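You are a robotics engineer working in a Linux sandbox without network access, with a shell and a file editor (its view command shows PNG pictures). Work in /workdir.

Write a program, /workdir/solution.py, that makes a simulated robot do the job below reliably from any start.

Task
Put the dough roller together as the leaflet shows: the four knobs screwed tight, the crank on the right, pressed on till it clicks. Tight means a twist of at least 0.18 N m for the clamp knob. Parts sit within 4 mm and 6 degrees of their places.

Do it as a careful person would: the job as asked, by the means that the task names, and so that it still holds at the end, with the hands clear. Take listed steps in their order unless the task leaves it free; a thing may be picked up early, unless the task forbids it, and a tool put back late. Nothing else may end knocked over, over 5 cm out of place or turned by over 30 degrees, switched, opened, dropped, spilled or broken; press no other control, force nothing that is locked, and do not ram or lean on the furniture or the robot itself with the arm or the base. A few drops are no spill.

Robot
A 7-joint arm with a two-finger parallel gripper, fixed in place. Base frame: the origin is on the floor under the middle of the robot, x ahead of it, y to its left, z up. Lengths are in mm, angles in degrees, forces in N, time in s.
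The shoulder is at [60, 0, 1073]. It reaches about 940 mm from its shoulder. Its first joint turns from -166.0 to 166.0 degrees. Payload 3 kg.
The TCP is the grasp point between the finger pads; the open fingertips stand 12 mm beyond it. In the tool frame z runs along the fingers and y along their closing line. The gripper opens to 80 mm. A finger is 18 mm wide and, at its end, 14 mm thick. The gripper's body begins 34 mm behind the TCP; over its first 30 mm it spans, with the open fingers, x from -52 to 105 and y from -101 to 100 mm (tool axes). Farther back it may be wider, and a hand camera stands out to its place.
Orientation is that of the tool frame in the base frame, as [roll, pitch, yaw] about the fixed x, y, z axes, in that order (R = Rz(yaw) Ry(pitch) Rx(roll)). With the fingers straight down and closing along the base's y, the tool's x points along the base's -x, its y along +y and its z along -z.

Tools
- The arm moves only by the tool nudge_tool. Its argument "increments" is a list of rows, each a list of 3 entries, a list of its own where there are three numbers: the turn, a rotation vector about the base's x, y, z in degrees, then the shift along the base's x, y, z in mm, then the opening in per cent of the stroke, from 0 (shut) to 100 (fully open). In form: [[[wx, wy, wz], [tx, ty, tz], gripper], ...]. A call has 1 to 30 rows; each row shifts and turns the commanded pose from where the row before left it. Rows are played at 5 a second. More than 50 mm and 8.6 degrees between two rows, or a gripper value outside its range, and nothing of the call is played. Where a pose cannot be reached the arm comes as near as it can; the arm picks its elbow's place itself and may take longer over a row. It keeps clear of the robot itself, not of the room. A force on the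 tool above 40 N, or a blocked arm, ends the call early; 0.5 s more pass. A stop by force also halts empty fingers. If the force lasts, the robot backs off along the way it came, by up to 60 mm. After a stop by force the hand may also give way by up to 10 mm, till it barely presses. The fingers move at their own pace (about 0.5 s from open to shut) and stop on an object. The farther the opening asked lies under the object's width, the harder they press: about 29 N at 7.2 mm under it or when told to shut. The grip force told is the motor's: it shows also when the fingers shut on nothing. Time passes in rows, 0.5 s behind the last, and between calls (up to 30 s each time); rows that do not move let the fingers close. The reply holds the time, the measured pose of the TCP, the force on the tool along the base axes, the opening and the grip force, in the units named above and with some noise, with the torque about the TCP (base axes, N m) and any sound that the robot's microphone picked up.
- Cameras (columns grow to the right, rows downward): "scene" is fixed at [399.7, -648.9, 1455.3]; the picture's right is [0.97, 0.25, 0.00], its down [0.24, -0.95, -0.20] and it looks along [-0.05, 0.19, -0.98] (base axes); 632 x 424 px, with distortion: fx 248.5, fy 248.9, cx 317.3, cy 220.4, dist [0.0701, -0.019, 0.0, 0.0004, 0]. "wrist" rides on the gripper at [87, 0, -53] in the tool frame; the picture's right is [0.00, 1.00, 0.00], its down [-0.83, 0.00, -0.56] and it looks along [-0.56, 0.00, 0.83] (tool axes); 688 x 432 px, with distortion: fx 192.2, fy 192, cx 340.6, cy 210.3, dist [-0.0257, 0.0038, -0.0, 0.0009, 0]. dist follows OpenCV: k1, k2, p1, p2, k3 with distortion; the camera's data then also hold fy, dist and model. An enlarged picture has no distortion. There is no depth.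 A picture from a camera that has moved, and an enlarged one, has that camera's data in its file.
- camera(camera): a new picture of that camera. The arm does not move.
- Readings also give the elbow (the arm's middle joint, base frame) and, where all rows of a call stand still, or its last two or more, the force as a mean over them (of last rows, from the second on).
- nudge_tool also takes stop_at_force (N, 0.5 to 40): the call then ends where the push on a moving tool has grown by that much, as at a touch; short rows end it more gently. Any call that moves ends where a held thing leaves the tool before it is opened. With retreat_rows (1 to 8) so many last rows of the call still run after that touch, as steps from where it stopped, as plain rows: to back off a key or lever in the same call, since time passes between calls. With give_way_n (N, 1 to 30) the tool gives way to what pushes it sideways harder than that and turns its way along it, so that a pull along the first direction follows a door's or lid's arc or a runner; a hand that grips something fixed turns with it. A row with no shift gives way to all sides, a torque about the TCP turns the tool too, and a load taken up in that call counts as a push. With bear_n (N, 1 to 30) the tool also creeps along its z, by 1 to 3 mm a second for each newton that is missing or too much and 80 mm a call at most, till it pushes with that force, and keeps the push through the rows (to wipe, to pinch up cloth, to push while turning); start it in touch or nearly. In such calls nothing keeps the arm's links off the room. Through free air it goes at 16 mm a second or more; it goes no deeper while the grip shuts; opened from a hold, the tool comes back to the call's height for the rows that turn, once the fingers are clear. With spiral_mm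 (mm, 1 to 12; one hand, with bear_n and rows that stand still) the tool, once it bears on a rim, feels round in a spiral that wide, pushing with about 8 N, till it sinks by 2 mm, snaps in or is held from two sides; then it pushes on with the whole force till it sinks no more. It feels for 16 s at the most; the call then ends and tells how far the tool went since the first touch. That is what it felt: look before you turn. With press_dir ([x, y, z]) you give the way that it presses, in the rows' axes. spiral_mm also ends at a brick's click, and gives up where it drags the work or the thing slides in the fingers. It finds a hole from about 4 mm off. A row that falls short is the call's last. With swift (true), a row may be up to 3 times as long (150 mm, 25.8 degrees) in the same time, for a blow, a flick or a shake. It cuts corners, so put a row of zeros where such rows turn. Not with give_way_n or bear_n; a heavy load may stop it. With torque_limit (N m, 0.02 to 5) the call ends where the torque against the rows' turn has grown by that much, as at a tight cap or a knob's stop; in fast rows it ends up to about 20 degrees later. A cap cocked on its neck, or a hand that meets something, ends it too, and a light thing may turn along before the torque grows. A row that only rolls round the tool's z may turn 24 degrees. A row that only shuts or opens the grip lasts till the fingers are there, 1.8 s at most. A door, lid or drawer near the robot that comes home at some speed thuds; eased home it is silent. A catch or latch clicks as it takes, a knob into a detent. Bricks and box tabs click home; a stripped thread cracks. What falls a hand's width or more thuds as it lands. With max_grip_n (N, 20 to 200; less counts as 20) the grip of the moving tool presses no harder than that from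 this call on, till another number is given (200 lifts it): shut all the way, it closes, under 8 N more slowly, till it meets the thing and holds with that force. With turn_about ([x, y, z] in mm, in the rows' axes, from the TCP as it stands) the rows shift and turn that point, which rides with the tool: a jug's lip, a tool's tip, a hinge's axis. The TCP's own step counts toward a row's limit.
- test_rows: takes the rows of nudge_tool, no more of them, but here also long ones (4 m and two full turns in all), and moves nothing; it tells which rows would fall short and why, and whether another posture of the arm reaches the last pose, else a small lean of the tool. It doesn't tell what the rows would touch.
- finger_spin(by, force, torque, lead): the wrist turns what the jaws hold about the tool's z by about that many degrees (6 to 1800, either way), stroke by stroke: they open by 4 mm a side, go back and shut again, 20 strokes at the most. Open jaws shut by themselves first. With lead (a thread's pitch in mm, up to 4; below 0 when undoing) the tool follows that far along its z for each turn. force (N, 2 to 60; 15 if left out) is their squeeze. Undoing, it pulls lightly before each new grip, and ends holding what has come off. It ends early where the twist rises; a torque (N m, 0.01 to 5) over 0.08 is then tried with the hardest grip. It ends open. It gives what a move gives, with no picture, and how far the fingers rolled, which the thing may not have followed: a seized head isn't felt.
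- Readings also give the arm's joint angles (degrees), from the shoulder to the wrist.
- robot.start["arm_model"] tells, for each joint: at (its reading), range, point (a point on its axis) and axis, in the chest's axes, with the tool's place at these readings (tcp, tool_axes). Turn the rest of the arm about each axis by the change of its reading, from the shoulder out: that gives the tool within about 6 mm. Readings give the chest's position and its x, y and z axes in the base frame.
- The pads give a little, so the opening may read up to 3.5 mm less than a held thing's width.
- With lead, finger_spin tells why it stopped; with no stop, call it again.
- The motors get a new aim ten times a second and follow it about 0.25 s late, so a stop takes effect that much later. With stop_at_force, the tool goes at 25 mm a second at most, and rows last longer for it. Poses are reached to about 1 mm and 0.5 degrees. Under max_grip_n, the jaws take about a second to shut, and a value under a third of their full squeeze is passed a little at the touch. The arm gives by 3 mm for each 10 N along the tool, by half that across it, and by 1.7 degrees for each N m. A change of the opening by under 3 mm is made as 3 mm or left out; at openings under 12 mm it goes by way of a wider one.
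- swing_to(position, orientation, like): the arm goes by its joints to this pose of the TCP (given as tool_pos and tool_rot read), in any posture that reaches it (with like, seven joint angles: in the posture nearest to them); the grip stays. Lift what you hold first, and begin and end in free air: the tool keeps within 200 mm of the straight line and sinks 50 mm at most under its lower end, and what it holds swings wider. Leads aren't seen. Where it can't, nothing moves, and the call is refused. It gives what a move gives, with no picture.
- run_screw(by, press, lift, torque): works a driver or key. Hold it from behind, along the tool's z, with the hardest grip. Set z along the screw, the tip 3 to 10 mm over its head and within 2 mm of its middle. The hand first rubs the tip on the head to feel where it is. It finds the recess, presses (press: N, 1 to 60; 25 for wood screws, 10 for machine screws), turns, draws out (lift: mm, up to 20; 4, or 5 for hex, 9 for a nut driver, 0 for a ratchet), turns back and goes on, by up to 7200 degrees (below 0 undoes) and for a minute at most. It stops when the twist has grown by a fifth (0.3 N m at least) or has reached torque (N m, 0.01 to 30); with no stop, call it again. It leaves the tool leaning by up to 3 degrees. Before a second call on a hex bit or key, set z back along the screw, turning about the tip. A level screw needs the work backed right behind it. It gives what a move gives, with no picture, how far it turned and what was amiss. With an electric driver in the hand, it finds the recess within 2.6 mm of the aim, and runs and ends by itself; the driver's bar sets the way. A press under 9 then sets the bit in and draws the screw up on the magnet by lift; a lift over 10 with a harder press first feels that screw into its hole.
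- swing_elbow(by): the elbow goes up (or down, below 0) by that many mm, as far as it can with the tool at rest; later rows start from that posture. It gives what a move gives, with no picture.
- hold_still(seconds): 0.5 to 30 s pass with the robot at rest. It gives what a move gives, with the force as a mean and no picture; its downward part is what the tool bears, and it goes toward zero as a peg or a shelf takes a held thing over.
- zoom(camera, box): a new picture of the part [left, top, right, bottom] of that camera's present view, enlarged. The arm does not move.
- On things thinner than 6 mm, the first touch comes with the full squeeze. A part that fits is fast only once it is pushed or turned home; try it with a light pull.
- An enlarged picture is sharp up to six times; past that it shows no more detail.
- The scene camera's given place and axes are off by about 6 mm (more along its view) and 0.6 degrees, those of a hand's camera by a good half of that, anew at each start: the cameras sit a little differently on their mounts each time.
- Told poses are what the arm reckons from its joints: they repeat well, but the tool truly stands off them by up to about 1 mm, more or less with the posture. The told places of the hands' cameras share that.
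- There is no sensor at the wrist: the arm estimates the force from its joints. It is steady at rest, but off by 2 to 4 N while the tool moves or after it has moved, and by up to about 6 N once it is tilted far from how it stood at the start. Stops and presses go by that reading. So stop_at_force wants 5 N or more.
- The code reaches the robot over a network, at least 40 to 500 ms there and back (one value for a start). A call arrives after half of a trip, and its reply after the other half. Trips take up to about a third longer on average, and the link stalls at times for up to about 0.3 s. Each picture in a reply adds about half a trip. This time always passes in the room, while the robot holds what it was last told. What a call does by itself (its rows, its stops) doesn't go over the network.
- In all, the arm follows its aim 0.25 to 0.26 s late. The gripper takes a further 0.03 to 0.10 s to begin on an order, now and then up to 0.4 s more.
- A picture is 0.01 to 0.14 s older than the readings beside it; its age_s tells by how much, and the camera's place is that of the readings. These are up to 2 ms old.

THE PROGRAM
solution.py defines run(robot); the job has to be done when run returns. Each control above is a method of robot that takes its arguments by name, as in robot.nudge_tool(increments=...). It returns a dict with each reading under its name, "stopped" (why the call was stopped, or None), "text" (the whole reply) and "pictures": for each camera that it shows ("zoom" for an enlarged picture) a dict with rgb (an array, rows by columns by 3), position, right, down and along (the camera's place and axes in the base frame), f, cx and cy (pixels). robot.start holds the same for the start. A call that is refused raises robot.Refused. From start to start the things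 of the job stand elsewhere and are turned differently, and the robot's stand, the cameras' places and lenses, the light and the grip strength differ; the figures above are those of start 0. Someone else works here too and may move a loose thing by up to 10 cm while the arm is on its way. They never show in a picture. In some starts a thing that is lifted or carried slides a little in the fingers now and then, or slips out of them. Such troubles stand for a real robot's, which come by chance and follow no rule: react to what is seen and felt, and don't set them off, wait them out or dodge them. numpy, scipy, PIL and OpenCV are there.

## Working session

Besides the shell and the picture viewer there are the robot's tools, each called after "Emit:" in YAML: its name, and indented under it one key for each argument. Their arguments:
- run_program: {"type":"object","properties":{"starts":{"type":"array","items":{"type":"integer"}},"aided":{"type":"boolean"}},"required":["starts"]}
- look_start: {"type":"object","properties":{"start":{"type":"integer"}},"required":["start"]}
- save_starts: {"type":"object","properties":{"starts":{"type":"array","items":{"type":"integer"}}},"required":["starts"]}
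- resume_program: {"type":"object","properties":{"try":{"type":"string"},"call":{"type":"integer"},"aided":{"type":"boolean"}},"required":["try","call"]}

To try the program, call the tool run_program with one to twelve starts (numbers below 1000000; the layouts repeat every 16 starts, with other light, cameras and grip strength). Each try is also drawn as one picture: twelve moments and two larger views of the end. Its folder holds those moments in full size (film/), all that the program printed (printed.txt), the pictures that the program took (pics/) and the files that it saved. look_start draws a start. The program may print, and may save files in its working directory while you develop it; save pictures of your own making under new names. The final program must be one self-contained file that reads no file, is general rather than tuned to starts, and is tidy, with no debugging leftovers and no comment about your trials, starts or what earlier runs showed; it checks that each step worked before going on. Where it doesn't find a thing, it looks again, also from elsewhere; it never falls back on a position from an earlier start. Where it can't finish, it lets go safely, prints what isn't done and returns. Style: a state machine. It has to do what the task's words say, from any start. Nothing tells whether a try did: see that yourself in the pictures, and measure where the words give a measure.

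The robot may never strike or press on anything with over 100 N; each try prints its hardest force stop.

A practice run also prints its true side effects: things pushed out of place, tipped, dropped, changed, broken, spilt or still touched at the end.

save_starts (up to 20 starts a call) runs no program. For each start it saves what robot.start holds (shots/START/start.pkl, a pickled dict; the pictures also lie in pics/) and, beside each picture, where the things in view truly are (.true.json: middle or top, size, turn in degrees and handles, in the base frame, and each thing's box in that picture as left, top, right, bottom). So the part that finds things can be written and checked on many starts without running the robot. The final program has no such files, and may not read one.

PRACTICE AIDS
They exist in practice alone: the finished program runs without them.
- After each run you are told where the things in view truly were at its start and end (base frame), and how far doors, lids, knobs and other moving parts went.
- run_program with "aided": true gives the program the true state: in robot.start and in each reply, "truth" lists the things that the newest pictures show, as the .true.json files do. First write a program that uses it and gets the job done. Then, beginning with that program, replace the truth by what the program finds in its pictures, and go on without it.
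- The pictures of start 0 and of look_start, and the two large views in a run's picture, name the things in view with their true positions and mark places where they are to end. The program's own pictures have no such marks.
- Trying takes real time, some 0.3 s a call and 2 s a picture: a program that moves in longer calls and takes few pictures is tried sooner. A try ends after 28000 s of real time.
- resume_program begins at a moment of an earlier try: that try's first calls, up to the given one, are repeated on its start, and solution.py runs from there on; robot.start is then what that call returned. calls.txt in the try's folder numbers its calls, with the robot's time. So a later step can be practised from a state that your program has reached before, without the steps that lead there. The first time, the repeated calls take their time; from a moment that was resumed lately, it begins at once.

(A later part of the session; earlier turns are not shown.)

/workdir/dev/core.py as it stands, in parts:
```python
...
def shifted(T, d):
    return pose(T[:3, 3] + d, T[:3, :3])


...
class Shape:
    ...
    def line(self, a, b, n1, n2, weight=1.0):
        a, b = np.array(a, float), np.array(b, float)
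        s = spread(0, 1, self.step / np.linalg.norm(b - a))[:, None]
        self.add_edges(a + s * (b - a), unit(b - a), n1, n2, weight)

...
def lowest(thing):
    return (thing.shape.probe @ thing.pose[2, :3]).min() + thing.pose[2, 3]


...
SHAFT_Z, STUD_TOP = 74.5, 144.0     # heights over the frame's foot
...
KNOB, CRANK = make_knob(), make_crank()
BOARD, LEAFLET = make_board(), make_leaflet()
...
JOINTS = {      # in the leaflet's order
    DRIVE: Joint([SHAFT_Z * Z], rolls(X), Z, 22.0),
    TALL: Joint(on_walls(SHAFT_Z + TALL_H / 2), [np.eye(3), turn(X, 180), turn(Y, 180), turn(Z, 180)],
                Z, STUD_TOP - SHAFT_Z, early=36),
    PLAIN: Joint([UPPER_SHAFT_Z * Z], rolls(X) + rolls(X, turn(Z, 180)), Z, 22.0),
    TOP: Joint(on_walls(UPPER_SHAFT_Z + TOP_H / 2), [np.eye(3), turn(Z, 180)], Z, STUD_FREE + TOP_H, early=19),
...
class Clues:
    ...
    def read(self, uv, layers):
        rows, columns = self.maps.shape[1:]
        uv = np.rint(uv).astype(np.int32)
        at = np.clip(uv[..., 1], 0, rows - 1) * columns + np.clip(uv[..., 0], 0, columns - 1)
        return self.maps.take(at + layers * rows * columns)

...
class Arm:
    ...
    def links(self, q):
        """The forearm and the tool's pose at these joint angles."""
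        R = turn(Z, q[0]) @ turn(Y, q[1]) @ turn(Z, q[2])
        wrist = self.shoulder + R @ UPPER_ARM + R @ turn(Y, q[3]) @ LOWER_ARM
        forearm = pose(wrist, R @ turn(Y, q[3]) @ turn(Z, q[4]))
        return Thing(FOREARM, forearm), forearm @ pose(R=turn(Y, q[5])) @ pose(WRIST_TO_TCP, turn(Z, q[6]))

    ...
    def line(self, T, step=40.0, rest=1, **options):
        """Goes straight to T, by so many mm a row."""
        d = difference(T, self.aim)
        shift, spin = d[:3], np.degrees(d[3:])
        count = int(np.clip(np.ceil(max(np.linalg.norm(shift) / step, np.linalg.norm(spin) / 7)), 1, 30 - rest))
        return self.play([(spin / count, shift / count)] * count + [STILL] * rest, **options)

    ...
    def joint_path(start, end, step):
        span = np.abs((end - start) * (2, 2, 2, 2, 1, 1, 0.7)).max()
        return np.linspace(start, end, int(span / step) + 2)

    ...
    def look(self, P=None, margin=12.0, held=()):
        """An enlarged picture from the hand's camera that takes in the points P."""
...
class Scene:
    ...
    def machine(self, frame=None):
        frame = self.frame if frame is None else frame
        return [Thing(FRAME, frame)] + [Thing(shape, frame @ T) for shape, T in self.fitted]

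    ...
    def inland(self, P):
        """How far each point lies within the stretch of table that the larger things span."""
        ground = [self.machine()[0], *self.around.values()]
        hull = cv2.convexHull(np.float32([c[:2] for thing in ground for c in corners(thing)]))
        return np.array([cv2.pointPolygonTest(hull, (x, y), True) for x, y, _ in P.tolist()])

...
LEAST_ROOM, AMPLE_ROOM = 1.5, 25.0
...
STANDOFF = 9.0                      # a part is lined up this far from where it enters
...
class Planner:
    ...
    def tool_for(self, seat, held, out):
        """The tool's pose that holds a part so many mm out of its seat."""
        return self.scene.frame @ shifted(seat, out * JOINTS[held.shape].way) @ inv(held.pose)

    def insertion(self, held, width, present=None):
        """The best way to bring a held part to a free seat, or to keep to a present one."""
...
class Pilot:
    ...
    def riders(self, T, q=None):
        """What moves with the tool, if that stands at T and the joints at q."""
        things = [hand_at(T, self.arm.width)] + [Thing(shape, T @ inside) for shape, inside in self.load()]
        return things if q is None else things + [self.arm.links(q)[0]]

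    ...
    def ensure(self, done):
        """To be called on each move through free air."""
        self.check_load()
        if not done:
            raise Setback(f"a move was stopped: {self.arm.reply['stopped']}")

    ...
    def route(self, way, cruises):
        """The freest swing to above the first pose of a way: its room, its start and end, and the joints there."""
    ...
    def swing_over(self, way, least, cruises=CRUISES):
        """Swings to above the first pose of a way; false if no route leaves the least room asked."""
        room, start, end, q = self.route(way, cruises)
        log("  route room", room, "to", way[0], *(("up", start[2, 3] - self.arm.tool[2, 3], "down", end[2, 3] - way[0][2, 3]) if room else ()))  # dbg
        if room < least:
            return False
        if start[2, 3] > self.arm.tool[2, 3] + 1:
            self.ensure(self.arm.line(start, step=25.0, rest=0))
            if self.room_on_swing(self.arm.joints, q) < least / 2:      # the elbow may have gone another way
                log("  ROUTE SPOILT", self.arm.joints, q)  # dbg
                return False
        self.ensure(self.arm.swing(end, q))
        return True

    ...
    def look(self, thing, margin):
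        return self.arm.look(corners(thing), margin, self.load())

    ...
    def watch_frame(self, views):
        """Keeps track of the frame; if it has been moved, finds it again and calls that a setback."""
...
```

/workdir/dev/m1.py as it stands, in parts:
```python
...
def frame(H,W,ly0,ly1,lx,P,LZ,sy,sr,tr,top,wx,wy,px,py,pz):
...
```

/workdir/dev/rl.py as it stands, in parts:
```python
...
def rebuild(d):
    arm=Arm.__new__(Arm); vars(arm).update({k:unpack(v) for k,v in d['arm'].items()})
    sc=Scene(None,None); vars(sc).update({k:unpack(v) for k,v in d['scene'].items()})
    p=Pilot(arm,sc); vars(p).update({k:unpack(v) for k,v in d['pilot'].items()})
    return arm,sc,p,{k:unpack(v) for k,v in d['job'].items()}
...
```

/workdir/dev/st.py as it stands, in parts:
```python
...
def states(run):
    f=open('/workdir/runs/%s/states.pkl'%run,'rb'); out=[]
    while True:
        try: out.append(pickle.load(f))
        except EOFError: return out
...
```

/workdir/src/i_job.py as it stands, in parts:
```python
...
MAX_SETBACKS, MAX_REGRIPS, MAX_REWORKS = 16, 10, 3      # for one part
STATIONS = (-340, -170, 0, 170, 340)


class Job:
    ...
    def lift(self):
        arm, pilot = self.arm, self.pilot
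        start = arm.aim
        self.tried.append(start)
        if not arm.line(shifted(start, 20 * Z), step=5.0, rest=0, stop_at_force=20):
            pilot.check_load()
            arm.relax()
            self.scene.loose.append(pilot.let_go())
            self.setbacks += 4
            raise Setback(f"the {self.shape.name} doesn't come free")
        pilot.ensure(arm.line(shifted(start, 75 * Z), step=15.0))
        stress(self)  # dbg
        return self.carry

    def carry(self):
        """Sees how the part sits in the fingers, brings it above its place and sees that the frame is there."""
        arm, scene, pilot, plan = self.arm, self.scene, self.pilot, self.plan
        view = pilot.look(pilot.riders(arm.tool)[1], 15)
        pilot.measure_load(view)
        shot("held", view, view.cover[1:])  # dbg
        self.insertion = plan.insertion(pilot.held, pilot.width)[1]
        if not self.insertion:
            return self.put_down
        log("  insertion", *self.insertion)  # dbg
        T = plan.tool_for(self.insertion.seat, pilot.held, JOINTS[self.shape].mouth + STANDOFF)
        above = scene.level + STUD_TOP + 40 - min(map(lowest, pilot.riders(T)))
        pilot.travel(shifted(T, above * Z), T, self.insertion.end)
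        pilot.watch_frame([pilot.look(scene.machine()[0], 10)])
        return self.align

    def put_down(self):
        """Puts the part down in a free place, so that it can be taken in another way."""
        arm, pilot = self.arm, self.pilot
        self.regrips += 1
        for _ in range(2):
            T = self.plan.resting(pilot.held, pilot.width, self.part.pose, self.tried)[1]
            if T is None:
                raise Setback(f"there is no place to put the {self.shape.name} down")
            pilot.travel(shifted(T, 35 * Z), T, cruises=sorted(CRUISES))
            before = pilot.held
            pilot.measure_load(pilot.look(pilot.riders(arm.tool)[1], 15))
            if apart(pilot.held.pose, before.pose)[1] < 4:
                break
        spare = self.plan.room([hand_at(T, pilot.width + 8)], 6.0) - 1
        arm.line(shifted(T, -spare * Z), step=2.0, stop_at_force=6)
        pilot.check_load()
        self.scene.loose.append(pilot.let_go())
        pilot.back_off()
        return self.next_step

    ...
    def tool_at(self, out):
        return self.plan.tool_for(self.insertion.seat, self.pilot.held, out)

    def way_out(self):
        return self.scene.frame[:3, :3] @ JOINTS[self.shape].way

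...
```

```bash
cd /workdir; for d in runs/062_*; do echo "== $d"; awk '/examined knob/{buf=""} {buf=buf "\n" $0} END{print buf}' $d/log.txt | awk '/STATE carry/{p=1} /STATE (slide_on|next_step|recover)/{p=0} p' | grep "STATE\|route" | sed -E 's/ cpu.*//; s/route room//' | tr '\n' ';' | cut -c1-520; echo; done; cat dev/resume_tail.py; cat build.py
```

```text
== runs/062_start74
STATE carry 1414.90;   25.00 to [484.3 362.4 947.7 | 179.2 -59.8 129.8] up 86.83 down 4.74;STATE align 1421.20;   25.00 to [484.1 361.6 777.3 | 179.2 -59.8 129.7] up 0.00 down 156.55;

== runs/062_start77
STATE carry 1356.70;   25.00 to [164.6 656.6 941.3 | 179.6 15.1 108.9] up 94.80 down 0.00;STATE align 1364.50;   25.00 to [164.7 656.6 807.5 | 179.6 15.1 108.9] up 0.00 down 119.83;

== runs/062_start78
STATE carry 1337.10;   25.00 to [452.0 329.6 941.2 | -179.8 15.1 46.4] up 87.81 down 0.00;STATE align 1343.30;   25.00 to [452.9 329.2 807.4 | -179.8 15.1 46.4] up 0.00 down 119.85;

== runs/062_start80
STATE carry 1298.40;   25.00 to [609.7 -488.4 940.1 | 179.6 15.7 55.6] up 87.10 down 0.00;STATE align 1305.60;   25.00 to [609.9 -489.0 806.3 | 179.6 15.7 55.7] up 0.00 down 119.86;

== runs/062_start81
STATE carry 1538.80;   25.00 to [321.8 431.9 939.8 | -178.7 0.4 161.0] up 94.60 down 0.00;STATE align 1546.30;   25.00 to [321.8 431.9 818.3 | -178.7 0.4 161.0] up 0.00 down 107.50;

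== runs/062_start82
STATE carry 1411.30;   25.00 to [594.4 342.0 940.6 | 179.2 15.9 42.4] up 87.61 down 0.00;STATE align 1418.90;   25.00 to [594.6 342.0 806.8 | 179.2 15.9 42.4] up 0.00 down 119.84;

== runs/062_start85
STATE carry 1951.90;   25.00 to [655.3 -204.1 940.6 | 179.5 14.7 -6.7] up 92.58 down 0.00;STATE align 1959.90;   25.00 to [655.4 -204.3 806.7 | 179.5 14.7 -6.6] up 0.00 down 119.83;

== runs/062_start86
STATE carry 1362.00;   25.00 to [317.9 -488.0 947.7 | 179.2 -60.4 21.8] up 86.14 down 4.98;STATE align 1368.60;   25.00 to [317.4 -488.0 776.3 | 179.2 -60.4 21.8] up 0.00 down 157.32;

== runs/062_start88
STATE carry 1367.80;   25.00 to [-51.4 570.9 946.5 | -179.8 15.2 -104.0] up 94.40 down 0.00;STATE align 1374.50;   25.00 to [-51.6 571.0 825.0 | -179.8 15.2 -104.1] up 0.00 down 107.55;

== runs/062_start91
STATE carry 1342.00;   25.00 to [379.8 657.8 942.1 | -165.7 -1.7 -160.9] up 89.50 down 0.00;STATE align 1347.20;   25.00 to [379.8 657.8 804.7 | -165.7 -1.7 -160.9] up 0.00 down 123.41;

== runs/062_start92
STATE carry 1561.40;   25.00 to [551.8 479.1 939.4 | 179.5 14.5 -35.0] up 95.58 down 0.00;STATE carry 1619.00;   25.00 to [521.2 432.6 938.9 | -178.9 -45.2 145.0] up 95.35 down 1.80;STATE align 1628.10;   25.00 to [521.0 432.6 760.2 | -178.9 -45.2 145.2] up 0.00 down 164.84;

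== runs/062_start95
STATE carry 1497.00;   25.00 to [533.6 390.9 941.9 | -179.4 0.5 151.9] up 95.18 down 0.00;STATE align 1503.20;   25.00 to [533.6 390.9 820.4 | -179.4 0.5 151.9] up 0.00 down 107.50;



def unpack(x):
    shapes = {s.name: s for s in (FRAME, DRIVE, PLAIN, TALL, TOP, KNOB, CRANK, BOARD, LEAFLET, CRADLE)}
    if isinstance(x, tuple) and len(x) and isinstance(x[0], str):
        if x[0] == "THING": return Thing(shapes[x[1]], x[2])
        if x[0] == "SHAPE": return shapes[x[1]]
        if x[0] == "INS": return Insertion(*(list(x[1:]) + [None])[:3])
        if x[0] == "GRASP": return Grasp(Grip(*x[1]), x[2])
    if isinstance(x, list): return [unpack(y) for y in x]
    if isinstance(x, dict): return {shapes[k]: unpack(v) for k, v in x.items()}
    return x


def restore(robot):
    import pickle
    f = open("/workdir/runs/%s/states.pkl" % RESUME[0], "rb"); best = None
    while True:
        try: item = pickle.load(f)
        except EOFError: break
        if item[0] == RESUME[1]: best = item
    _, name, d = best
    CALLS[0] = RESUME[1]
    arm = Arm.__new__(Arm); arm.robot = robot
    vars(arm).update({k: unpack(v) for k, v in d["arm"].items()})
    arm.lens = robot.camera(camera="wrist")["pictures"]["wrist"]; arm.wait(0.5)
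    scene = Scene(None, None); vars(scene).update({k: unpack(v) for k, v in d["scene"].items()})
    pilot = Pilot(arm, scene); vars(pilot).update({k: unpack(v) for k, v in d["pilot"].items()})
    real = Arm.__init__; Arm.__init__ = lambda s, r: None
    job = Job(robot); Arm.__init__ = real
    vars(job).update({k: unpack(v) for k, v in d["job"].items()})
    job.arm, job.scene, job.pilot, job.plan, job.views = arm, scene, pilot, pilot.plan, []
    return job, getattr(job, name)


def resumed(robot):
    job, state = restore(robot)
    if "experiment" in globals(): return experiment(job)
    job.find_frame, first = state, job.find_frame
    if STOP:
        plain_step = job.next_step
        def next_step():
            STOP[0] -= 1
            return plain_step() if STOP[0] > 0 else None
        job.next_step = next_step
    job.run()


def run(robot, wrap=run):
    wrap(robot, resumed)
"""build.py [-|--final|experiment.py|--resume RUN CALL [experiment.py|parts]]: concatenates src/*.py into dev/core.py and solution.py"""
import sys,glob
core=''.join(open(f).read() for f in sorted(glob.glob('/workdir/src/[a-z]_*.py')))
open('/workdir/dev/core.py','w').write(core)
a=sys.argv[1:]
if a==['--final']:
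    open('/workdir/solution.py','w').write('\n'.join(l for l in core.split('\n') if not l.endswith('# dbg')).rstrip()+'\n')
elif a[:1]==['--resume']:
    x=a[3] if len(a)>3 else ''
    open('/workdir/solution.py','w').write(core+'\nRESUME=(%r,%s)\nSTOP=%s\n'%(a[1],a[2],[int(x)] if x.isdigit() else [])+(open(x).read() if x.endswith('.py') else '')+open('/workdir/dev/resume_tail.py').read())
elif a!=['-']:
    open('/workdir/solution.py','w').write(open(a[0]).read() if a else core)
```

```bash
cd /workdir; python3 - <<'E'
p='src/i_job.py'; s=open(p).read()
def rep(a,b):
    global s
    assert s.count(a)==1,a
    s=s.replace(a,b)
rep('''STATIONS = (-340, -170, 0, 170, 340)
''','''STATIONS = (-340, -170, 0, 170, 340)
LIFT = 75.0
''')
rep("pilot.ensure(arm.line(shifted(start, 75 * Z), step=15.0))","pilot.ensure(arm.line(shifted(start, LIFT * Z), step=15.0))")
rep('''brings it above its place and sees that the frame is there."""''','''brings it near its place and sees that the frame is there."""''')
rep('''        T = plan.tool_for(self.insertion.seat, pilot.held, JOINTS[self.shape].mouth + STANDOFF)
        above =''','''        T = self.tool_at(JOINTS[self.shape].mouth + STANDOFF)
        if self.shape is CRANK and lowest(pilot.riders(arm.tool)[1]) < scene.level + STUD_TOP:
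            beside = shifted(T, 100 * self.way_out())       # it goes on from the side, so it may stay low
            if pilot.swing_over((beside, T, self.insertion.end), AMPLE_ROOM, [LIFT]):
                return self.come_alongside
        above =''')
rep('''    def put_down(self):
        """Puts''','''    def come_alongside(self):
        """Sees that the frame is there, and brings the crank in from the side and down to the shaft's end."""
        arm, pilot = self.arm, self.pilot
        pilot.watch_frame([pilot.look(self.scene.machine()[0], 10)])
        T = self.tool_at(JOINTS[CRANK].mouth + STANDOFF)
        for goal in (shifted(T, (arm.aim - T)[2, 3] * Z), T):
            pilot.ensure(arm.line(goal, step=10.0, stop_at_force=15))
        return self.align

    def put_down(self):
        """Puts''')
open(p,'w').write(s)
E
python3 build.py; python3 -c "import solution"; cat dev/sum.sh; sed -n 1,40p dev/t_92.py; cat dev/st.py | head -40
```

```text
#!/bin/bash
# sum.sh runprefix: setbacks, stops and bugs of a batch
for d in /workdir/runs/$1_*; do echo "== $(basename $d) $(grep -c 'feel (' $d/log.txt) feels, $(grep -c 'STATE put_down' $d/log.txt) put_down, $(grep -c 'STATE search' $d/log.txt) search"; grep "SETBACK\|BUG\|FOREARM\|HEARD\|refused" $d/log.txt | grep -v "heard: snap" | cut -c1-130; grep -B6 "  STOP" $d/log.txt | grep "STATE" | sed 's/^/  stop in /'; done
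from rl import *
run='062_start92'; Z_=zooms(run); S=states(run)
print([(c,n) for c,n,_ in S[:6]], list(Z_)[:16])
arm,sc,p,j=rebuild(S[0][2])
calls=[c for c in Z_ if S[0][0]<c<=S[1][0]]
views=[view_of(arm,Z_[c]) for c in calls]; far,near=views[-10:-5],views[-5:]
print(heading(sc.frame[:3,0]))
t=time.time()
frame,corr=rough_calibration(near,sc.frame,sc.table)
s,frame,corr=best_calibration(near,far,[(frame,arm.correction@corr),(sc.frame,np.eye(4))])
print(s,frame[:3,3],heading(frame[:3,0]),core.LOG[-1],time.time()-t)
import sys,pickle,numpy as np
np.set_printoptions(precision=1,suppress=True,linewidth=200)
def states(run):
    f=open('/workdir/runs/%s/states.pkl'%run,'rb'); out=[]
    while True:
        try: out.append(pickle.load(f))
        except EOFError: return out
if __name__=='__main__':
    for c,n,d in states(sys.argv[1]):
        if int(sys.argv[2])<=c<=int(sys.argv[3]): a=d['arm']; print(c,n,a['tool'][:3,3],a['tool'][:3,2].round(2).tolist(),a['joints'],a['width'])
```

```bash
cd /workdir/dev; cat rl.py | head -40; cat > t_low.py <<'E'
from rl import *
import glob,os
for d in sorted(glob.glob('/workdir/runs/06[012]_*')+glob.glob('/workdir/runs/055_*')):
    run=os.path.basename(d)
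    if not os.path.exists(d+'/states.pkl'): continue
    for c,n,st in states(run):
        if n=='carry' and st['job']['shape']==('SHAPE','crank'):
            arm,sc,p,j=rebuild(st); plan=p.plan
            ins=plan.insertion(p.held,p.width)[1]
            if not ins: print(run,c,'no insertion'); continue
            T=plan.tool_for(ins.seat,p.held,JOINTS[CRANK].mouth+STANDOFF)
            out=sc.frame[:3,0]
            side=(sc.around[BOARD].pose-sc.frame)[:3,3]@out>0
            res=[]
            for mm in (100,70):
                room,s,e,q=p.route((shifted(T,mm*out),T,ins.end),[75.])
                res.append((round(room,1),) + ((round(s[2,3]-arm.tool[2,3]),round(lowest(p.riders(e)[1])-sc.level), [round(f(lowest(p.riders(arm.links(x)[1])[1])-sc.level for x in arm.joint_path(arm.joints,q,5))) for f in (min,max)], round(max(np.linalg.norm((arm.links(x)[1][:3,3]-arm.shoulder)[:2]) for x in arm.joint_path(arm.joints,q,5))), round(sc.inland(e[None,:3,3])[0])) if room else ()))
            print(run,c,'A' if side else 'B',res)
E
python3 t_low.py
```

```text
"""offline replay helpers"""
import sys,json,glob,os
sys.path.insert(0,'/workdir/dev')
from xlib import *
import core
from st import states
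exec(open('/workdir/dev/resume_tail.py').read().split('def restore')[0])
def zooms(run):
    calls=[int(l.split()[0]) for l in open(f'/workdir/runs/{run}/calls.txt') if l.split()[-1]=='zoom']
    files=sorted(glob.glob(f'/workdir/runs/{run}/pics/*_zoom.json'),key=lambda f:int(os.path.basename(f).split('_')[0]))
    assert len(calls)==len(files),(len(calls),len(files))
    return dict(zip(calls,files))
def picture(f):
    d=json.load(open(f)); d['rgb']=cv2.imread(f[:-4]+'png')[...,::-1].copy(); return d
def rebuild(d):
    arm=Arm.__new__(Arm); vars(arm).update({k:unpack(v) for k,v in d['arm'].items()})
    sc=Scene(None,None); vars(sc).update({k:unpack(v) for k,v in d['scene'].items()})
    p=Pilot(arm,sc); vars(p).update({k:unpack(v) for k,v in d['pilot'].items()})
    return arm,sc,p,{k:unpack(v) for k,v in d['job'].items()}
def view_of(arm,f,held=(),width=None):
    pic=picture(f); tool=camera_pose(pic)@inv(arm.mount)
    return View(pic,arm.correction,tool,[Thing(s,tool@T) for s,T in [Thing(make_hand(round(arm.width if width is None else width)),np.eye(4)),*held]])
055_start72 575 B [(0,), (0,)]
055_start73 496 B [(25.0, 0, 112, [48, 112], 808, 140), (np.float64(23.2), 0, 112, [47, 112], 808, 165)]
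055_start75 510 A [(0,), (0,)]
055_start75 538 A [(0,), (0,)]
055_start75 566 A [(0,), (np.float64(6.1), 0, 75, [75, 80], 782, 305)]
055_start75 594 A [(0,), (np.float64(9.0), 0, 75, [75, 78], 782, 306)]
055_start75 622 A [(0,), (np.float64(6.9), 0, 75, [75, 80], 782, 306)]
055_start75 676 A [(0,), (0,)]
055_start75 704 A [(0,), (0,)]
055_start75 732 A [(0,), (0,)]
055_start75 760 A [(0,), (0,)]
055_start75 788 A [(0,), (0,)]
055_start75 842 A [(0,), (0,)]
055_start75 870 A [(0,), (0,)]
055_start75 898 A [(0,), (0,)]
055_start75 926 A [(0,), (0,)]
055_start75 954 A [(0,), (0,)]
055_start75 1008 A [(0,), (0,)]
055_start76 490 A [(25.0, 0, 77, [72, 78], 715, 153), (25.0, 0, 77, [72, 78], 715, 180)]
055_start79 649 A [(25.0, 0, 81, [73, 81], 726, 157), (25.0, 0, 81, [74, 81], 726, 186)]
055_start83 495 B [(0,), (0,)]
055_start84 516 A [(25.0, 0, 82, [75, 82], 673, 93), (25.0, 0, 82, [75, 82], 673, 106)]
055_start87 488 no insertion
055_start87 514 B [(0,), (0,)]
062_start74 488 A [(np.float64(9.2), 0, 105, [19, 105], 649, 129), (np.float64(10.5), 0, 105, [20, 105], 649, 158)]
062_start77 482 A [(25.0, 0, 83, [63, 83], 716, 196), (25.0, 0, 83, [60, 83], 700, 226)]
062_start78 503 A [(25.0, 0, 75, [75, 83], 567, 171), (25.0, 0, 75, [75, 83], 567, 171)]
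062_start80 483 B [(0,), (np.float64(7.9), 0, 75, [73, 83], 805, 297)]
062_start81 539 A [(25.0, 0, 83, [74, 83], 726, 73), (25.0, 0, 83, [75, 83], 726, 85)]
062_start82 524 A [(25.0, 0, 75, [72, 83], 761, 124), (25.0, 0, 75, [73, 83], 761, 126)]
062_start85 692 A [(25.0, 0, 81, [74, 81], 790, 161), (25.0, 0, 81, [74, 81], 790, 175)]
062_start86 537 A [(25.0, 0, 106, [32, 106], 753, 45), (np.float64(23.3), 0, 106, [30, 106], 753, 57)]
062_start88 492 B [(0,), (0,)]
062_start91 506 A [(0,), (0,)]
062_start92 564 A [(25.0, 1, 77, [72, 78], 715, 153), (25.0, 1, 77, [72, 78], 714, 179)]
062_start92 590 A [(25.0, 0, 94, [73, 94], 707, 154), (25.0, 0, 94, [73, 94], 707, 162)]
062_start95 505 A [(25.0, 1, 80, [73, 80], 731, 151), (25.0, 1, 80, [73, 80], 731, 181)]
```

```bash
cd /workdir; sed -i 's/AMPLE_ROOM, \[LIFT\]):/AMPLE_ROOM, (LIFT, 1.5 * LIFT)):/' src/i_job.py; python3 build.py; python3 -c "import solution"; grep -n "1.5 \* LIFT" solution.py
```

```text
2075:            if pilot.swing_over((beside, T, self.insertion.end), AMPLE_ROOM, (LIFT, 1.5 * LIFT)):
```

Emit:
run_program:
  starts: [118,92,86,74,73,77,81,84,95,78,82,85]

```text
start 118: the program ran to its end; ended at 1340 s after 523 calls; force stops 0; side effects: none; picture: runs/065_start118/film.png
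truly, at the start (base frame, mm): roller frame middle [460.0, -390.0, 812.0], turned -158.0 degrees; drive roller middle [670.0, -260.0, 768.0], turned -133.0 degrees; plain roller middle [717.0, -195.0, 768.0], turned -133.0 degrees; tall bearing block middle [240.0, -657.0, 769.0], turned 40.0 degrees; top bearing block middle [290.0, -530.0, 758.0], turned -96.0 degrees; tall bearing block middle [327.0, -752.0, 765.0], turned 90.0 degrees; top bearing block middle [223.0, -555.0, 758.0], turned -135.0 degrees; clamp knob middle [162.0, -566.0, 758.0], turned -135.0 degrees; clamp knob middle [114.0, -610.0, 758.0], turned -56.0 degrees; clamp knob middle [289.0, -637.0, 758.0], turned 106.0 degrees; clamp knob middle [165.0, -646.0, 758.0], turned -135.0 degrees; crank middle [235.0, -709.0, 784.0], turned -45.0 degrees
truly, at the end (base frame, mm): roller frame middle [460.0, -389.0, 812.0], turned -158.0 degrees; drive roller middle [452.0, -392.0, 815.0], turned -68.0 degrees; plain roller middle [460.0, -390.0, 857.0], turned -68.0 degrees; tall bearing block middle [542.0, -357.0, 836.0], turned 22.0 degrees; top bearing block middle [542.0, -357.0, 867.0], turned -158.0 degrees; tall bearing block middle [378.0, -422.0, 836.0], turned -158.0 degrees; top bearing block middle [379.0, -422.0, 867.0], turned 22.0 degrees; clamp knob middle [531.0, -332.0, 887.0], turned -74.0 degrees; clamp knob middle [551.0, -382.0, 887.0], turned -51.0 degrees; clamp knob middle [368.0, -397.0, 887.0], turned 26.0 degrees; clamp knob middle [388.0, -447.0, 887.0], turned -39.0 degrees; crank middle [332.0, -441.0, 788.0], turned -68.0 degrees; leaflet middle [800.0, -594.0, 873.0], turned -141.0 degrees; roller cradle middle [698.0, -231.0, 747.0], turned -132.0 degrees
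The dough roller is assembled.
cpu 162 wall 2827

start 92: the program ran to its end; ended at 1553 s after 547 calls; force stops 0; side effects: none; picture: runs/065_start92/film.png
truly, at the start (base frame, mm): roller frame middle [383.0, 530.0, 812.0], turned -34.0 degrees; drive roller middle [231.0, 684.0, 768.0], turned -41.0 degrees; plain roller middle [165.0, 730.0, 768.0], turned -41.0 degrees; tall bearing block middle [684.0, 457.0, 761.0], turned 41.0 degrees; top bearing block middle [493.0, 282.0, 758.0], turned -38.0 degrees; tall bearing block middle [675.0, 364.0, 769.0], turned -100.0 degrees; top bearing block middle [602.0, 430.0, 758.0], turned -66.0 degrees; clamp knob middle [583.0, 263.0, 758.0], turned -35.0 degrees; clamp knob middle [651.0, 175.0, 750.0], turned -7.0 degrees; clamp knob middle [576.0, 326.0, 758.0], turned 83.0 degrees; clamp knob middle [650.0, 252.0, 758.0], turned 43.0 degrees; crank middle [745.0, 281.0, 756.0], turned -117.0 degrees
truly, at the end (base frame, mm): roller frame middle [382.0, 530.0, 812.0], turned -35.0 degrees; drive roller middle [389.0, 525.0, 815.0], turned -125.0 degrees; plain roller middle [383.0, 529.0, 857.0], turned -125.0 degrees; tall bearing block middle [455.0, 480.0, 836.0], turned 145.0 degrees; top bearing block middle [310.0, 580.0, 867.0], turned -35.0 degrees; tall bearing block middle [309.0, 580.0, 836.0], turned 145.0 degrees; top bearing block middle [455.0, 480.0, 867.0], turned -35.0 degrees; clamp knob middle [295.0, 558.0, 887.0], turned -2.0 degrees; clamp knob middle [470.0, 502.0, 887.0], turned 162.0 degrees; clamp knob middle [439.0, 457.0, 887.0], turned -77.0 degrees; clamp knob middle [325.0, 602.0, 887.0], turned 38.0 degrees; crank middle [496.0, 451.0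, 788.0], turned 56.0 degrees; leaflet middle [574.0, 888.0, 873.0], turned -44.0 degrees; roller cradle middle [202.0, 710.0, 747.0], turned -41.0 degrees
truly, parts that move: kitchen light switch slides from 0 (shut) to 4 (open) mm: -0 at the start, -0 to -0 on the way, -0 at the end
Setback: the crank has slipped out of the fingers
The dough roller is assembled.
cpu 176 wall 3021

start 86: the program ran to its end; ended at 1398 s after 528 calls; force stops 0; side effects: none; picture: runs/065_start86/film.png
truly, at the start (base frame, mm): roller frame middle [460.0, -390.0, 812.0], turned -158.0 degrees; drive roller middle [670.0, -260.0, 768.0], turned -133.0 degrees; plain roller middle [717.0, -195.0, 768.0], turned -133.0 degrees; tall bearing block middle [240.0, -657.0, 769.0], turned 40.0 degrees; top bearing block middle [290.0, -530.0, 758.0], turned -96.0 degrees; tall bearing block middle [327.0, -752.0, 765.0], turned 90.0 degrees; top bearing block middle [223.0, -555.0, 758.0], turned -135.0 degrees; clamp knob middle [162.0, -566.0, 758.0], turned -135.0 degrees; clamp knob middle [114.0, -610.0, 758.0], turned -56.0 degrees; clamp knob middle [289.0, -637.0, 758.0], turned 106.0 degrees; clamp knob middle [165.0, -646.0, 758.0], turned -135.0 degrees; crank middle [235.0, -709.0, 784.0], turned -45.0 degrees; parts board middle [247.0, -615.0, 751.0], turned -135.0 degrees
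truly, at the end (base frame, mm): roller frame middle [460.0, -390.0, 812.0], turned -158.0 degrees; drive roller middle [452.0, -393.0, 815.0], turned -68.0 degrees; plain roller middle [460.0, -390.0, 857.0], turned -68.0 degrees; tall bearing block middle [542.0, -357.0, 836.0], turned 22.0 degrees; top bearing block middle [378.0, -423.0, 867.0], turned -159.0 degrees; tall bearing block middle [378.0, -423.0, 836.0], turned -158.0 degrees; top bearing block middle [542.0, -357.0, 867.0], turned -158.0 degrees; clamp knob middle [368.0, -397.0, 887.0], turned -131.0 degrees; clamp knob middle [531.0, -332.0, 887.0], turned 130.0 degrees; clamp knob middle [388.0, -447.0, 887.0], turned 64.0 degrees; clamp knob middle [551.0, -382.0, 887.0], turned -81.0 degrees; crank middle [332.0, -441.0, 788.0], turned -68.0 degrees; leaflet middle [800.0, -594.0, 873.0], turned -141.0 degrees; roller cradle middle [698.0, -231.0, 747.0], turned -133.0 degrees
truly, parts that move: kitchen light switch slides from 0 (shut) to 4 (open) mm: -0 at the start, -0 to -0 on the way, -0 at the end
Setback: the top block isn't home
The dough roller is assembled.
cpu 155 wall 2819

start 74: the program ran to its end; ended at 1438 s after 515 calls; force stops 0; side effects: none; picture: runs/065_start74/film.png
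truly, at the start (base frame, mm): roller frame middle [347.0, 467.0, 812.0], turned -50.0 degrees; drive roller middle [177.0, 647.0, 768.0], turned -54.0 degrees; plain roller middle [123.0, 706.0, 768.0], turned -54.0 degrees; tall bearing block middle [567.0, 317.0, 769.0], turned -22.0 degrees; top bearing block middle [445.0, 262.0, 758.0], turned -45.0 degrees; tall bearing block middle [609.0, 390.0, 761.0], turned 56.0 degrees; top bearing block middle [464.0, 228.0, 758.0], turned 142.0 degrees; clamp knob middle [481.0, 170.0, 758.0], turned -49.0 degrees; clamp knob middle [534.0, 124.0, 758.0], turned -45.0 degrees; clamp knob middle [588.0, 245.0, 758.0], turned 126.0 degrees; clamp knob middle [661.0, 181.0, 750.0], turned -45.0 degrees; crank middle [638.0, 235.0, 784.0], turned 45.0 degrees; parts board middle [544.0, 248.0, 751.0], turned -45.0 degrees
truly, at the end (base frame, mm): roller frame middle [346.0, 466.0, 812.0], turned -50.0 degrees; drive roller middle [351.0, 460.0, 815.0], turned 40.0 degrees; plain roller middle [346.0, 467.0, 857.0], turned 40.0 degrees; tall bearing block middle [290.0, 534.0, 836.0], turned -51.0 degrees; top bearing block middle [403.0, 399.0, 867.0], turned 130.0 degrees; tall bearing block middle [403.0, 398.0, 836.0], turned 130.0 degrees; top bearing block middle [291.0, 534.0, 867.0], turned -51.0 degrees; clamp knob middle [270.0, 517.0, 887.0], turned 28.0 degrees; clamp knob middle [311.0, 551.0, 887.0], turned -153.0 degrees; clamp knob middle [382.0, 381.0, 887.0], turned 108.0 degrees; clamp knob middle [423.0, 416.0, 887.0], turned -13.0 degrees; crank middle [435.0, 360.0, 788.0], turned 40.0 degrees; leaflet middle [600.0, 746.0, 873.0], turned -35.0 degrees; roller cradle middle [154.0, 680.0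, 747.0], turned -54.0 degrees
truly, parts that move: kitchen light switch slides from 0 (shut) to 4 (open) mm: -0 at the start, -0 to -0 on the way, -0 at the end
The dough roller is assembled.
cpu 160 wall 2795

start 73: the program ran to its end; ended at 1425 s after 535 calls; force stops 0; side effects: none; picture: runs/065_start73/film.png
truly, at the start (base frame, mm): roller frame middle [348.0, -435.0, 812.0], turned 19.0 degrees; drive roller middle [591.0, -337.0, 768.0], turned -130.0 degrees; plain roller middle [635.0, -270.0, 768.0], turned -130.0 degrees; tall bearing block middle [271.0, -667.0, 769.0], turned -133.0 degrees; top bearing block middle [183.0, -586.0, 758.0], turned -133.0 degrees; tall bearing block middle [195.0, -711.0, 769.0], turned -138.0 degrees; top bearing block middle [291.0, -762.0, 756.0], turned 92.0 degrees; clamp knob middle [124.0, -611.0, 758.0], turned -138.0 degrees; clamp knob middle [48.0, -679.0, 758.0], turned -133.0 degrees; clamp knob middle [128.0, -679.0, 758.0], turned -133.0 degrees; clamp knob middle [99.0, -718.0, 758.0], turned -171.0 degrees; crank middle [163.0, -779.0, 784.0], turned -43.0 degrees; roller cradle middle [618.0, -307.0, 747.0], turned -130.0 degrees
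truly, at the end (base frame, mm): roller frame middle [347.0, -434.0, 812.0], turned 19.0 degrees; drive roller middle [355.0, -432.0, 815.0], turned -71.0 degrees; plain roller middle [348.0, -434.0, 857.0], turned 109.0 degrees; tall bearing block middle [264.0, -463.0, 836.0], turned -161.0 degrees; top bearing block middle [264.0, -463.0, 867.0], turned -161.0 degrees; tall bearing block middle [431.0, -406.0, 836.0], turned 19.0 degrees; top bearing block middle [430.0, -406.0, 867.0], turned 19.0 degrees; clamp knob middle [272.0, -488.0, 887.0], turned -56.0 degrees; clamp knob middle [422.0, -381.0, 887.0], turned -124.0 degrees; clamp knob middle [255.0, -437.0, 887.0], turned -78.0 degrees; clamp knob middle [439.0, -432.0, 887.0], turned 125.0 degrees; crank middle [475.0, -380.0, 790.0], turned 109.0 degrees; leaflet middle [638.0, -752.0, 873.0], turned -129.0 degrees; parts board middle [173.0, -685.0, 751.0], turned -133.0 degrees; roller cradle middle [618.0, -307.0, 747.0], turned -130.0 degrees
truly, parts that move: kitchen light switch slides from 0 (shut) to 4 (open) mm: -0 at the start, -0 to -0 on the way, -0 at the end
Setback: the top block isn't home
The dough roller is assembled.
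cpu 168 wall 2753

start 77: the program ran to its end; ended at 1458 s after 521 calls; force stops 0; side effects: none; picture: runs/065_start77/film.png
truly, at the start (base frame, mm): roller frame middle [22.0, 550.0, 812.0], turned 19.0 degrees; drive roller middle [-218.0, 567.0, 768.0], turned 10.0 degrees; plain roller middle [-295.0, 544.0, 768.0], turned 10.0 degrees; tall bearing block middle [333.0, 589.0, 769.0], turned -116.0 degrees; top bearing block middle [280.0, 500.0, 758.0], turned 0.0 degrees; tall bearing block middle [368.0, 677.0, 769.0], turned 140.0 degrees; top bearing block middle [331.0, 448.0, 758.0], turned 7.0 degrees; clamp knob middle [412.0, 461.0, 758.0], turned 70.0 degrees; clamp knob middle [474.0, 454.0, 751.0], turned 132.0 degrees; clamp knob middle [335.0, 518.0, 758.0], turned -79.0 degrees; clamp knob middle [455.0, 530.0, 758.0], turned 110.0 degrees; crank middle [461.0, 604.0, 755.0], turned -76.0 degrees; parts board middle [360.0, 560.0, 751.0], turned 0.0 degrees
truly, at the end (base frame, mm): roller frame middle [22.0, 550.0, 812.0], turned 19.0 degrees; drive roller middle [30.0, 553.0, 815.0], turned 109.0 degrees; plain roller middle [22.0, 549.0, 857.0], turned -71.0 degrees; tall bearing block middle [106.0, 578.0, 836.0], turned -161.0 degrees; top bearing block middle [106.0, 578.0, 867.0], turned 18.0 degrees; tall bearing block middle [-61.0, 522.0, 836.0], turned 19.0 degrees; top bearing block middle [-61.0, 522.0, 867.0], turned 19.0 degrees; clamp knob middle [97.0, 604.0, 887.0], turned 144.0 degrees; clamp knob middle [114.0, 552.0, 887.0], turned 127.0 degrees; clamp knob middle [-52.0, 496.0, 887.0], turned 55.0 degrees; clamp knob middle [-70.0, 547.0, 887.0], turned -6.0 degrees; crank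 middle [152.0, 597.0, 788.0], turned 109.0 degrees; leaflet middle [106.0, 929.0, 873.0], turned -3.0 degrees; roller cradle middle [-258.0, 561.0, 747.0], turned 10.0 degrees
The dough roller is assembled.
cpu 165 wall 2932

start 81: the program ran to its end; ended at 1518 s after 537 calls; force stops 0; side effects: none; picture: runs/065_start81/film.png
truly, at the start (base frame, mm): roller frame middle [152.0, 430.0, 812.0], turned -19.0 degrees; drive roller middle [-149.0, 499.0, 768.0], turned 15.0 degrees; plain roller middle [-224.0, 470.0, 768.0], turned 15.0 degrees; tall bearing block middle [388.0, 593.0, 761.0], turned 84.0 degrees; top bearing block middle [443.0, 506.0, 758.0], turned 25.0 degrees; tall bearing block middle [338.0, 481.0, 769.0], turned 143.0 degrees; top bearing block middle [384.0, 381.0, 758.0], turned 167.0 degrees; clamp knob middle [446.0, 358.0, 758.0], turned 4.0 degrees; clamp knob middle [513.0, 341.0, 758.0], turned -72.0 degrees; clamp knob middle [438.0, 431.0, 758.0], turned -95.0 degrees; clamp knob middle [496.0, 420.0, 758.0], turned 4.0 degrees; crank middle [532.0, 549.0, 752.0], turned 135.0 degrees; parts board middle [413.0, 451.0, 751.0], turned 4.0 degrees; leaflet middle [43.0, 839.0, 873.0], turned -2.0 degrees
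truly, at the end (base frame, mm): roller frame middle [152.0, 430.0, 812.0], turned -19.0 degrees; drive roller middle [160.0, 428.0, 815.0], turned 71.0 degrees; plain roller middle [152.0, 431.0, 857.0], turned 72.0 degrees; tall bearing block middle [236.0, 403.0, 836.0], turned 162.0 degrees; top bearing block middle [236.0, 403.0, 867.0], turned -18.0 degrees; tall bearing block middle [69.0, 458.0, 836.0], turned 162.0 degrees; top bearing block middle [68.0, 459.0, 867.0], turned -19.0 degrees; clamp knob middle [244.0, 428.0, 887.0], turned -5.0 degrees; clamp knob middle [227.0, 377.0, 887.0], turned 116.0 degrees; clamp knob middle [77.0, 484.0, 887.0], turned -128.0 degrees; clamp knob middle [60.0, 433.0, 887.0], turned -17.0 degrees; crank middle [285.0, 391.0, 788.0], turned 72.0 degrees; leaflet middle [43.0, 839.0, 873.0], turned -2.0 degrees; parts board middle [413.0, 451.0, 751.0], turned 4.0 degrees
truly, parts that move: kitchen light switch slides from 0 (shut) to 4 (open) mm: -0 at the start, -0 to -0 on the way, -0 at the end
Setback: the knob didn't catch the thread
The dough roller is assembled.
cpu 175 wall 2928

start 84: the program ran to its end; ended at 1550 s after 551 calls; force stops 0; side effects: none; picture: runs/065_start84/film.png
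truly, at the start (base frame, mm): roller frame middle [359.0, 354.0, 812.0], turned -49.0 degrees; drive roller middle [185.0, 587.0, 768.0], turned -55.0 degrees; plain roller middle [132.0, 648.0, 768.0], turned -55.0 degrees; tall bearing block middle [575.0, 250.0, 769.0], turned 70.0 degrees; top bearing block middle [478.0, 228.0, 758.0], turned -41.0 degrees; tall bearing block middle [652.0, 319.0, 769.0], turned -164.0 degrees; top bearing block middle [520.0, 192.0, 758.0], turned -41.0 degrees; clamp knob middle [544.0, 121.0, 758.0], turned -40.0 degrees; clamp knob middle [577.0, 97.0, 758.0], turned -41.0 degrees; clamp knob middle [586.0, 172.0, 758.0], turned -124.0 degrees; clamp knob middle [661.0, 168.0, 758.0], turned 45.0 degrees; crank middle [674.0, 204.0, 757.0], turned -12.0 degrees; parts board middle [578.0, 221.0, 751.0], turned -41.0 degrees
truly, at the end (base frame, mm): roller frame middle [358.0, 354.0, 812.0], turned -49.0 degrees; drive roller middle [363.0, 348.0, 815.0], turned 41.0 degrees; plain roller middle [358.0, 355.0, 857.0], turned 41.0 degrees; tall bearing block middle [300.0, 421.0, 836.0], turned -49.0 degrees; top bearing block middle [301.0, 420.0, 867.0], turned -49.0 degrees; tall bearing block middle [416.0, 287.0, 836.0], turned 131.0 degrees; top bearing block middle [416.0, 287.0, 867.0], turned 131.0 degrees; clamp knob middle [436.0, 305.0, 887.0], turned 141.0 degrees; clamp knob middle [280.0, 402.0, 887.0], turned 112.0 degrees; clamp knob middle [320.0, 438.0, 887.0], turned 44.0 degrees; clamp knob middle [396.0, 270.0, 887.0], turned 145.0 degrees; crank middle [449.0, 250.0, 788.0], turned 42.0 degrees; parts board middle [578.0, 221.0, 751.0], turned -41.0 degrees; leaflet middle [566.0, 778.0, 873.0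], turned -48.0 degrees
truly, parts that move: kitchen light switch slides from 0 (shut) to 4 (open) mm: -0 at the start, -0 to -0 on the way, -0 at the end
Setback: the fingers didn't close on the top block
The dough roller is assembled.
cpu 186 wall 2992

start 95: the program ran to its end; ended at 1557 s after 562 calls; force stops 0; side effects: none; picture: runs/065_start95/film.png
truly, at the start (base frame, mm): roller frame middle [362.0, 421.0, 812.0], turned -28.0 degrees; drive roller middle [202.0, 636.0, 768.0], turned -44.0 degrees; plain roller middle [138.0, 684.0, 768.0], turned -44.0 degrees; tall bearing block middle [592.0, 334.0, 769.0], turned -70.0 degrees; top bearing block middle [499.0, 265.0, 758.0], turned -124.0 degrees; tall bearing block middle [704.0, 307.0, 748.0], turned -126.0 degrees; top bearing block middle [520.0, 187.0, 758.0], turned -45.0 degrees; clamp knob middle [531.0, 127.0, 758.0], turned -45.0 degrees; clamp knob middle [569.0, 88.0, 758.0], turned -45.0 degrees; clamp knob middle [572.0, 168.0, 758.0], turned -45.0 degrees; clamp knob middle [626.0, 145.0, 758.0], turned 12.0 degrees; crank middle [747.0, 205.0, 752.0], turned 88.0 degrees; roller cradle middle [173.0, 664.0, 747.0], turned -44.0 degrees; parts board middle [580.0, 212.0, 751.0], turned -45.0 degrees; leaflet middle [621.0, 721.0, 873.0], turned -34.0 degrees
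truly, at the end (base frame, mm): roller frame middle [361.0, 420.0, 812.0], turned -29.0 degrees; drive roller middle [368.0, 417.0, 815.0], turned 61.0 degrees; plain roller middle [361.0, 421.0, 857.0], turned 62.0 degrees; tall bearing block middle [439.0, 379.0, 836.0], turned -29.0 degrees; top bearing block middle [439.0, 379.0, 867.0], turned -28.0 degrees; tall bearing block middle [284.0, 463.0, 836.0], turned -29.0 degrees; top bearing block middle [284.0, 463.0, 867.0], turned -29.0 degrees; clamp knob middle [426.0, 355.0, 887.0], turned 149.0 degrees; clamp knob middle [271.0, 439.0, 887.0], turned 62.0 degrees; clamp knob middle [297.0, 486.0, 887.0], turned 19.0 degrees; clamp knob middle [452.0, 402.0, 887.0], turned -1.0 degrees; crank middle [485.0, 359.0, 788.0], turned 62.0 degrees; leaflet middle [621.0, 721.0, 873.0], turned -34.0 degrees; roller cradle middle [173.0, 664.0, 747.0], turned -44.0 degrees
truly, parts that move: kitchen light switch slides from 0 (shut) to 4 (open) mm: -0 at the start, -0 to -0 on the way, -0 at the end
The dough roller is assembled.
cpu 165 wall 3086

start 78: the program ran to its end; ended at 1439 s after 548 calls; force stops 0; side effects: none; picture: runs/065_start78/film.png
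truly, at the start (base frame, mm): roller frame middle [292.0, 405.0, 812.0], turned -44.0 degrees; drive roller middle [161.0, 588.0, 768.0], turned -64.0 degrees; plain roller middle [118.0, 656.0, 768.0], turned -64.0 degrees; tall bearing block middle [530.0, 276.0, 769.0], turned -45.0 degrees; top bearing block middle [637.0, 303.0, 750.0], turned 71.0 degrees; tall bearing block middle [569.0, 237.0, 769.0], turned -45.0 degrees; top bearing block middle [435.0, 199.0, 758.0], turned 126.0 degrees; clamp knob middle [496.0, 91.0, 758.0], turned -45.0 degrees; clamp knob middle [534.0, 53.0, 758.0], turned -45.0 degrees; clamp knob middle [537.0, 132.0, 758.0], turned -45.0 degrees; clamp knob middle [608.0, 69.0, 750.0], turned 65.0 degrees; crank middle [614.0, 150.0, 759.0], turned -76.0 degrees; leaflet middle [631.0, 630.0, 873.0], turned -44.0 degrees; parts board middle [544.0, 177.0, 751.0], turned -45.0 degrees
truly, at the end (base frame, mm): roller frame middle [292.0, 405.0, 812.0], turned -44.0 degrees; drive roller middle [298.0, 400.0, 815.0], turned 46.0 degrees; plain roller middle [291.0, 406.0, 857.0], turned -134.0 degrees; tall bearing block middle [355.0, 344.0, 836.0], turned 136.0 degrees; top bearing block middle [229.0, 467.0, 867.0], turned 136.0 degrees; tall bearing block middle [229.0, 467.0, 836.0], turned 136.0 degrees; top bearing block middle [355.0, 344.0, 867.0], turned 136.0 degrees; clamp knob middle [374.0, 363.0, 887.0], turned 60.0 degrees; clamp knob middle [210.0, 447.0, 887.0], turned -105.0 degrees; clamp knob middle [248.0, 486.0, 887.0], turned 28.0 degrees; clamp knob middle [337.0, 325.0, 887.0], turned 138.0 degrees; crank middle [394.0, 312.0, 788.0], turned 46.0 degrees; leaflet middle [631.0, 630.0, 873.0],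 turned -44.0 degrees; roller cradle middle [144.0, 625.0, 747.0], turned -64.0 degrees
Setback: the fingers didn't close on the knob
The dough roller is assembled.
cpu 171 wall 2871

start 82: the program ran to its end; ended at 1454 s after 522 calls; force stops 0; side effects: none; picture: runs/065_start82/film.png
truly, at the start (base frame, mm): roller frame middle [440.0, 429.0, 812.0], turned -48.0 degrees; drive roller middle [312.0, 633.0, 768.0], turned -42.0 degrees; plain roller middle [246.0, 679.0, 768.0], turned -42.0 degrees; tall bearing block middle [745.0, 264.0, 769.0], turned -44.0 degrees; top bearing block middle [587.0, 262.0, 758.0], turned -45.0 degrees; tall bearing block middle [774.0, 368.0, 766.0], turned -15.0 degrees; top bearing block middle [645.0, 327.0, 758.0], turned -95.0 degrees; clamp knob middle [640.0, 134.0, 758.0], turned -126.0 degrees; clamp knob middle [708.0, 130.0, 758.0], turned -91.0 degrees; clamp knob middle [699.0, 283.0, 758.0], turned -82.0 degrees; clamp knob middle [759.0, 147.0, 750.0], turned 48.0 degrees; crank middle [808.0, 252.0, 759.0], turned -127.0 degrees
truly, at the end (base frame, mm): roller frame middle [440.0, 428.0, 812.0], turned -48.0 degrees; drive roller middle [445.0, 422.0, 815.0], turned 42.0 degrees; plain roller middle [439.0, 428.0, 857.0], turned -138.0 degrees; tall bearing block middle [498.0, 363.0, 836.0], turned -48.0 degrees; top bearing block middle [499.0, 362.0, 867.0], turned -48.0 degrees; tall bearing block middle [381.0, 493.0, 836.0], turned 132.0 degrees; top bearing block middle [381.0, 493.0, 867.0], turned -48.0 degrees; clamp knob middle [478.0, 345.0, 887.0], turned 48.0 degrees; clamp knob middle [519.0, 381.0, 887.0], turned 46.0 degrees; clamp knob middle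 [401.0, 511.0, 887.0], turned 46.0 degrees; clamp knob middle [361.0, 475.0, 887.0], turned 88.0 degrees; crank middle [535.0, 328.0, 788.0], turned 42.0 degrees; leaflet middle [749.0, 740.0, 873.0], turned -45.0 degrees; roller cradle middle [283.0, 660.0, 747.0], turned -42.0 degrees; parts board middle [686.0, 248.0, 751.0], turned -45.0 degrees
truly, parts that move: kitchen light switch slides from 0 (shut) to 4 (open) mm: -0 at the start, -0 to -0 on the way, -0 at the end
The dough roller is assembled.
cpu 167 wall 2900

start 85: the program ran to its end; ended at 1666 s after 562 calls; force stops 0; side effects: none; picture: runs/065_start85/film.png
truly, at the start (base frame, mm): roller frame middle [620.0, -30.0, 812.0], turned -97.0 degrees; drive roller middle [595.0, 193.0, 768.0], turned -82.0 degrees; plain roller middle [574.0, 271.0, 768.0], turned -82.0 degrees; tall bearing block middle [697.0, -266.0, 769.0], turned -95.0 degrees; top bearing block middle [556.0, -296.0, 758.0], turned -82.0 degrees; tall bearing block middle [658.0, -377.0, 769.0], turned 33.0 degrees; top bearing block middle [618.0, -267.0, 758.0], turned -176.0 degrees; clamp knob middle [509.0, -350.0, 758.0], turned 3.0 degrees; clamp knob middle [515.0, -440.0, 758.0], turned -90.0 degrees; clamp knob middle [573.0, -386.0, 758.0], turned -90.0 degrees; clamp knob middle [625.0, -454.0, 758.0], turned 33.0 degrees; crank middle [720.0, -443.0, 756.0], turned -121.0 degrees; roller cradle middle [590.0, 234.0, 747.0], turned -82.0 degrees
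truly, at the end (base frame, mm): roller frame middle [618.0, -31.0, 812.0], turned -97.0 degrees; drive roller middle [617.0, -38.0, 815.0], turned 172.0 degrees; plain roller middle [619.0, -30.0, 857.0], turned -8.0 degrees; tall bearing block middle [607.0, -118.0, 836.0], turned -97.0 degrees; top bearing block middle [630.0, 56.0, 867.0], turned 83.0 degrees; tall bearing block middle [630.0, 56.0, 836.0], turned 83.0 degrees; top bearing block middle [607.0, -118.0, 867.0], turned -98.0 degrees; clamp knob middle [580.0, -114.0, 887.0], turned -143.0 degrees; clamp knob middle [656.0, 53.0, 887.0], turned 176.0 degrees; clamp knob middle [603.0, 60.0, 887.0], turned 128.0 degrees; clamp knob middle [634.0, -121.0, 887.0], turned 24.0 degrees; crank middle [600.0, -167.0, 788.0], turned 151.0 degrees; leaflet middle [978.0, -88.0, 873.0], turned -90.0 degrees; roller cradle middle [590.0, 233.0, 747.0], turned -82.0 degrees
truly, parts that move: kitchen light switch slides from 0 (shut) to 4 (open) mm: -0 at the start, -0 to -0 on the way, -0 at the end
Setback: the knob has moved
Setback: the crank has slipped out of the fingers
The dough roller is assembled.
cpu 169 wall 2991
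```

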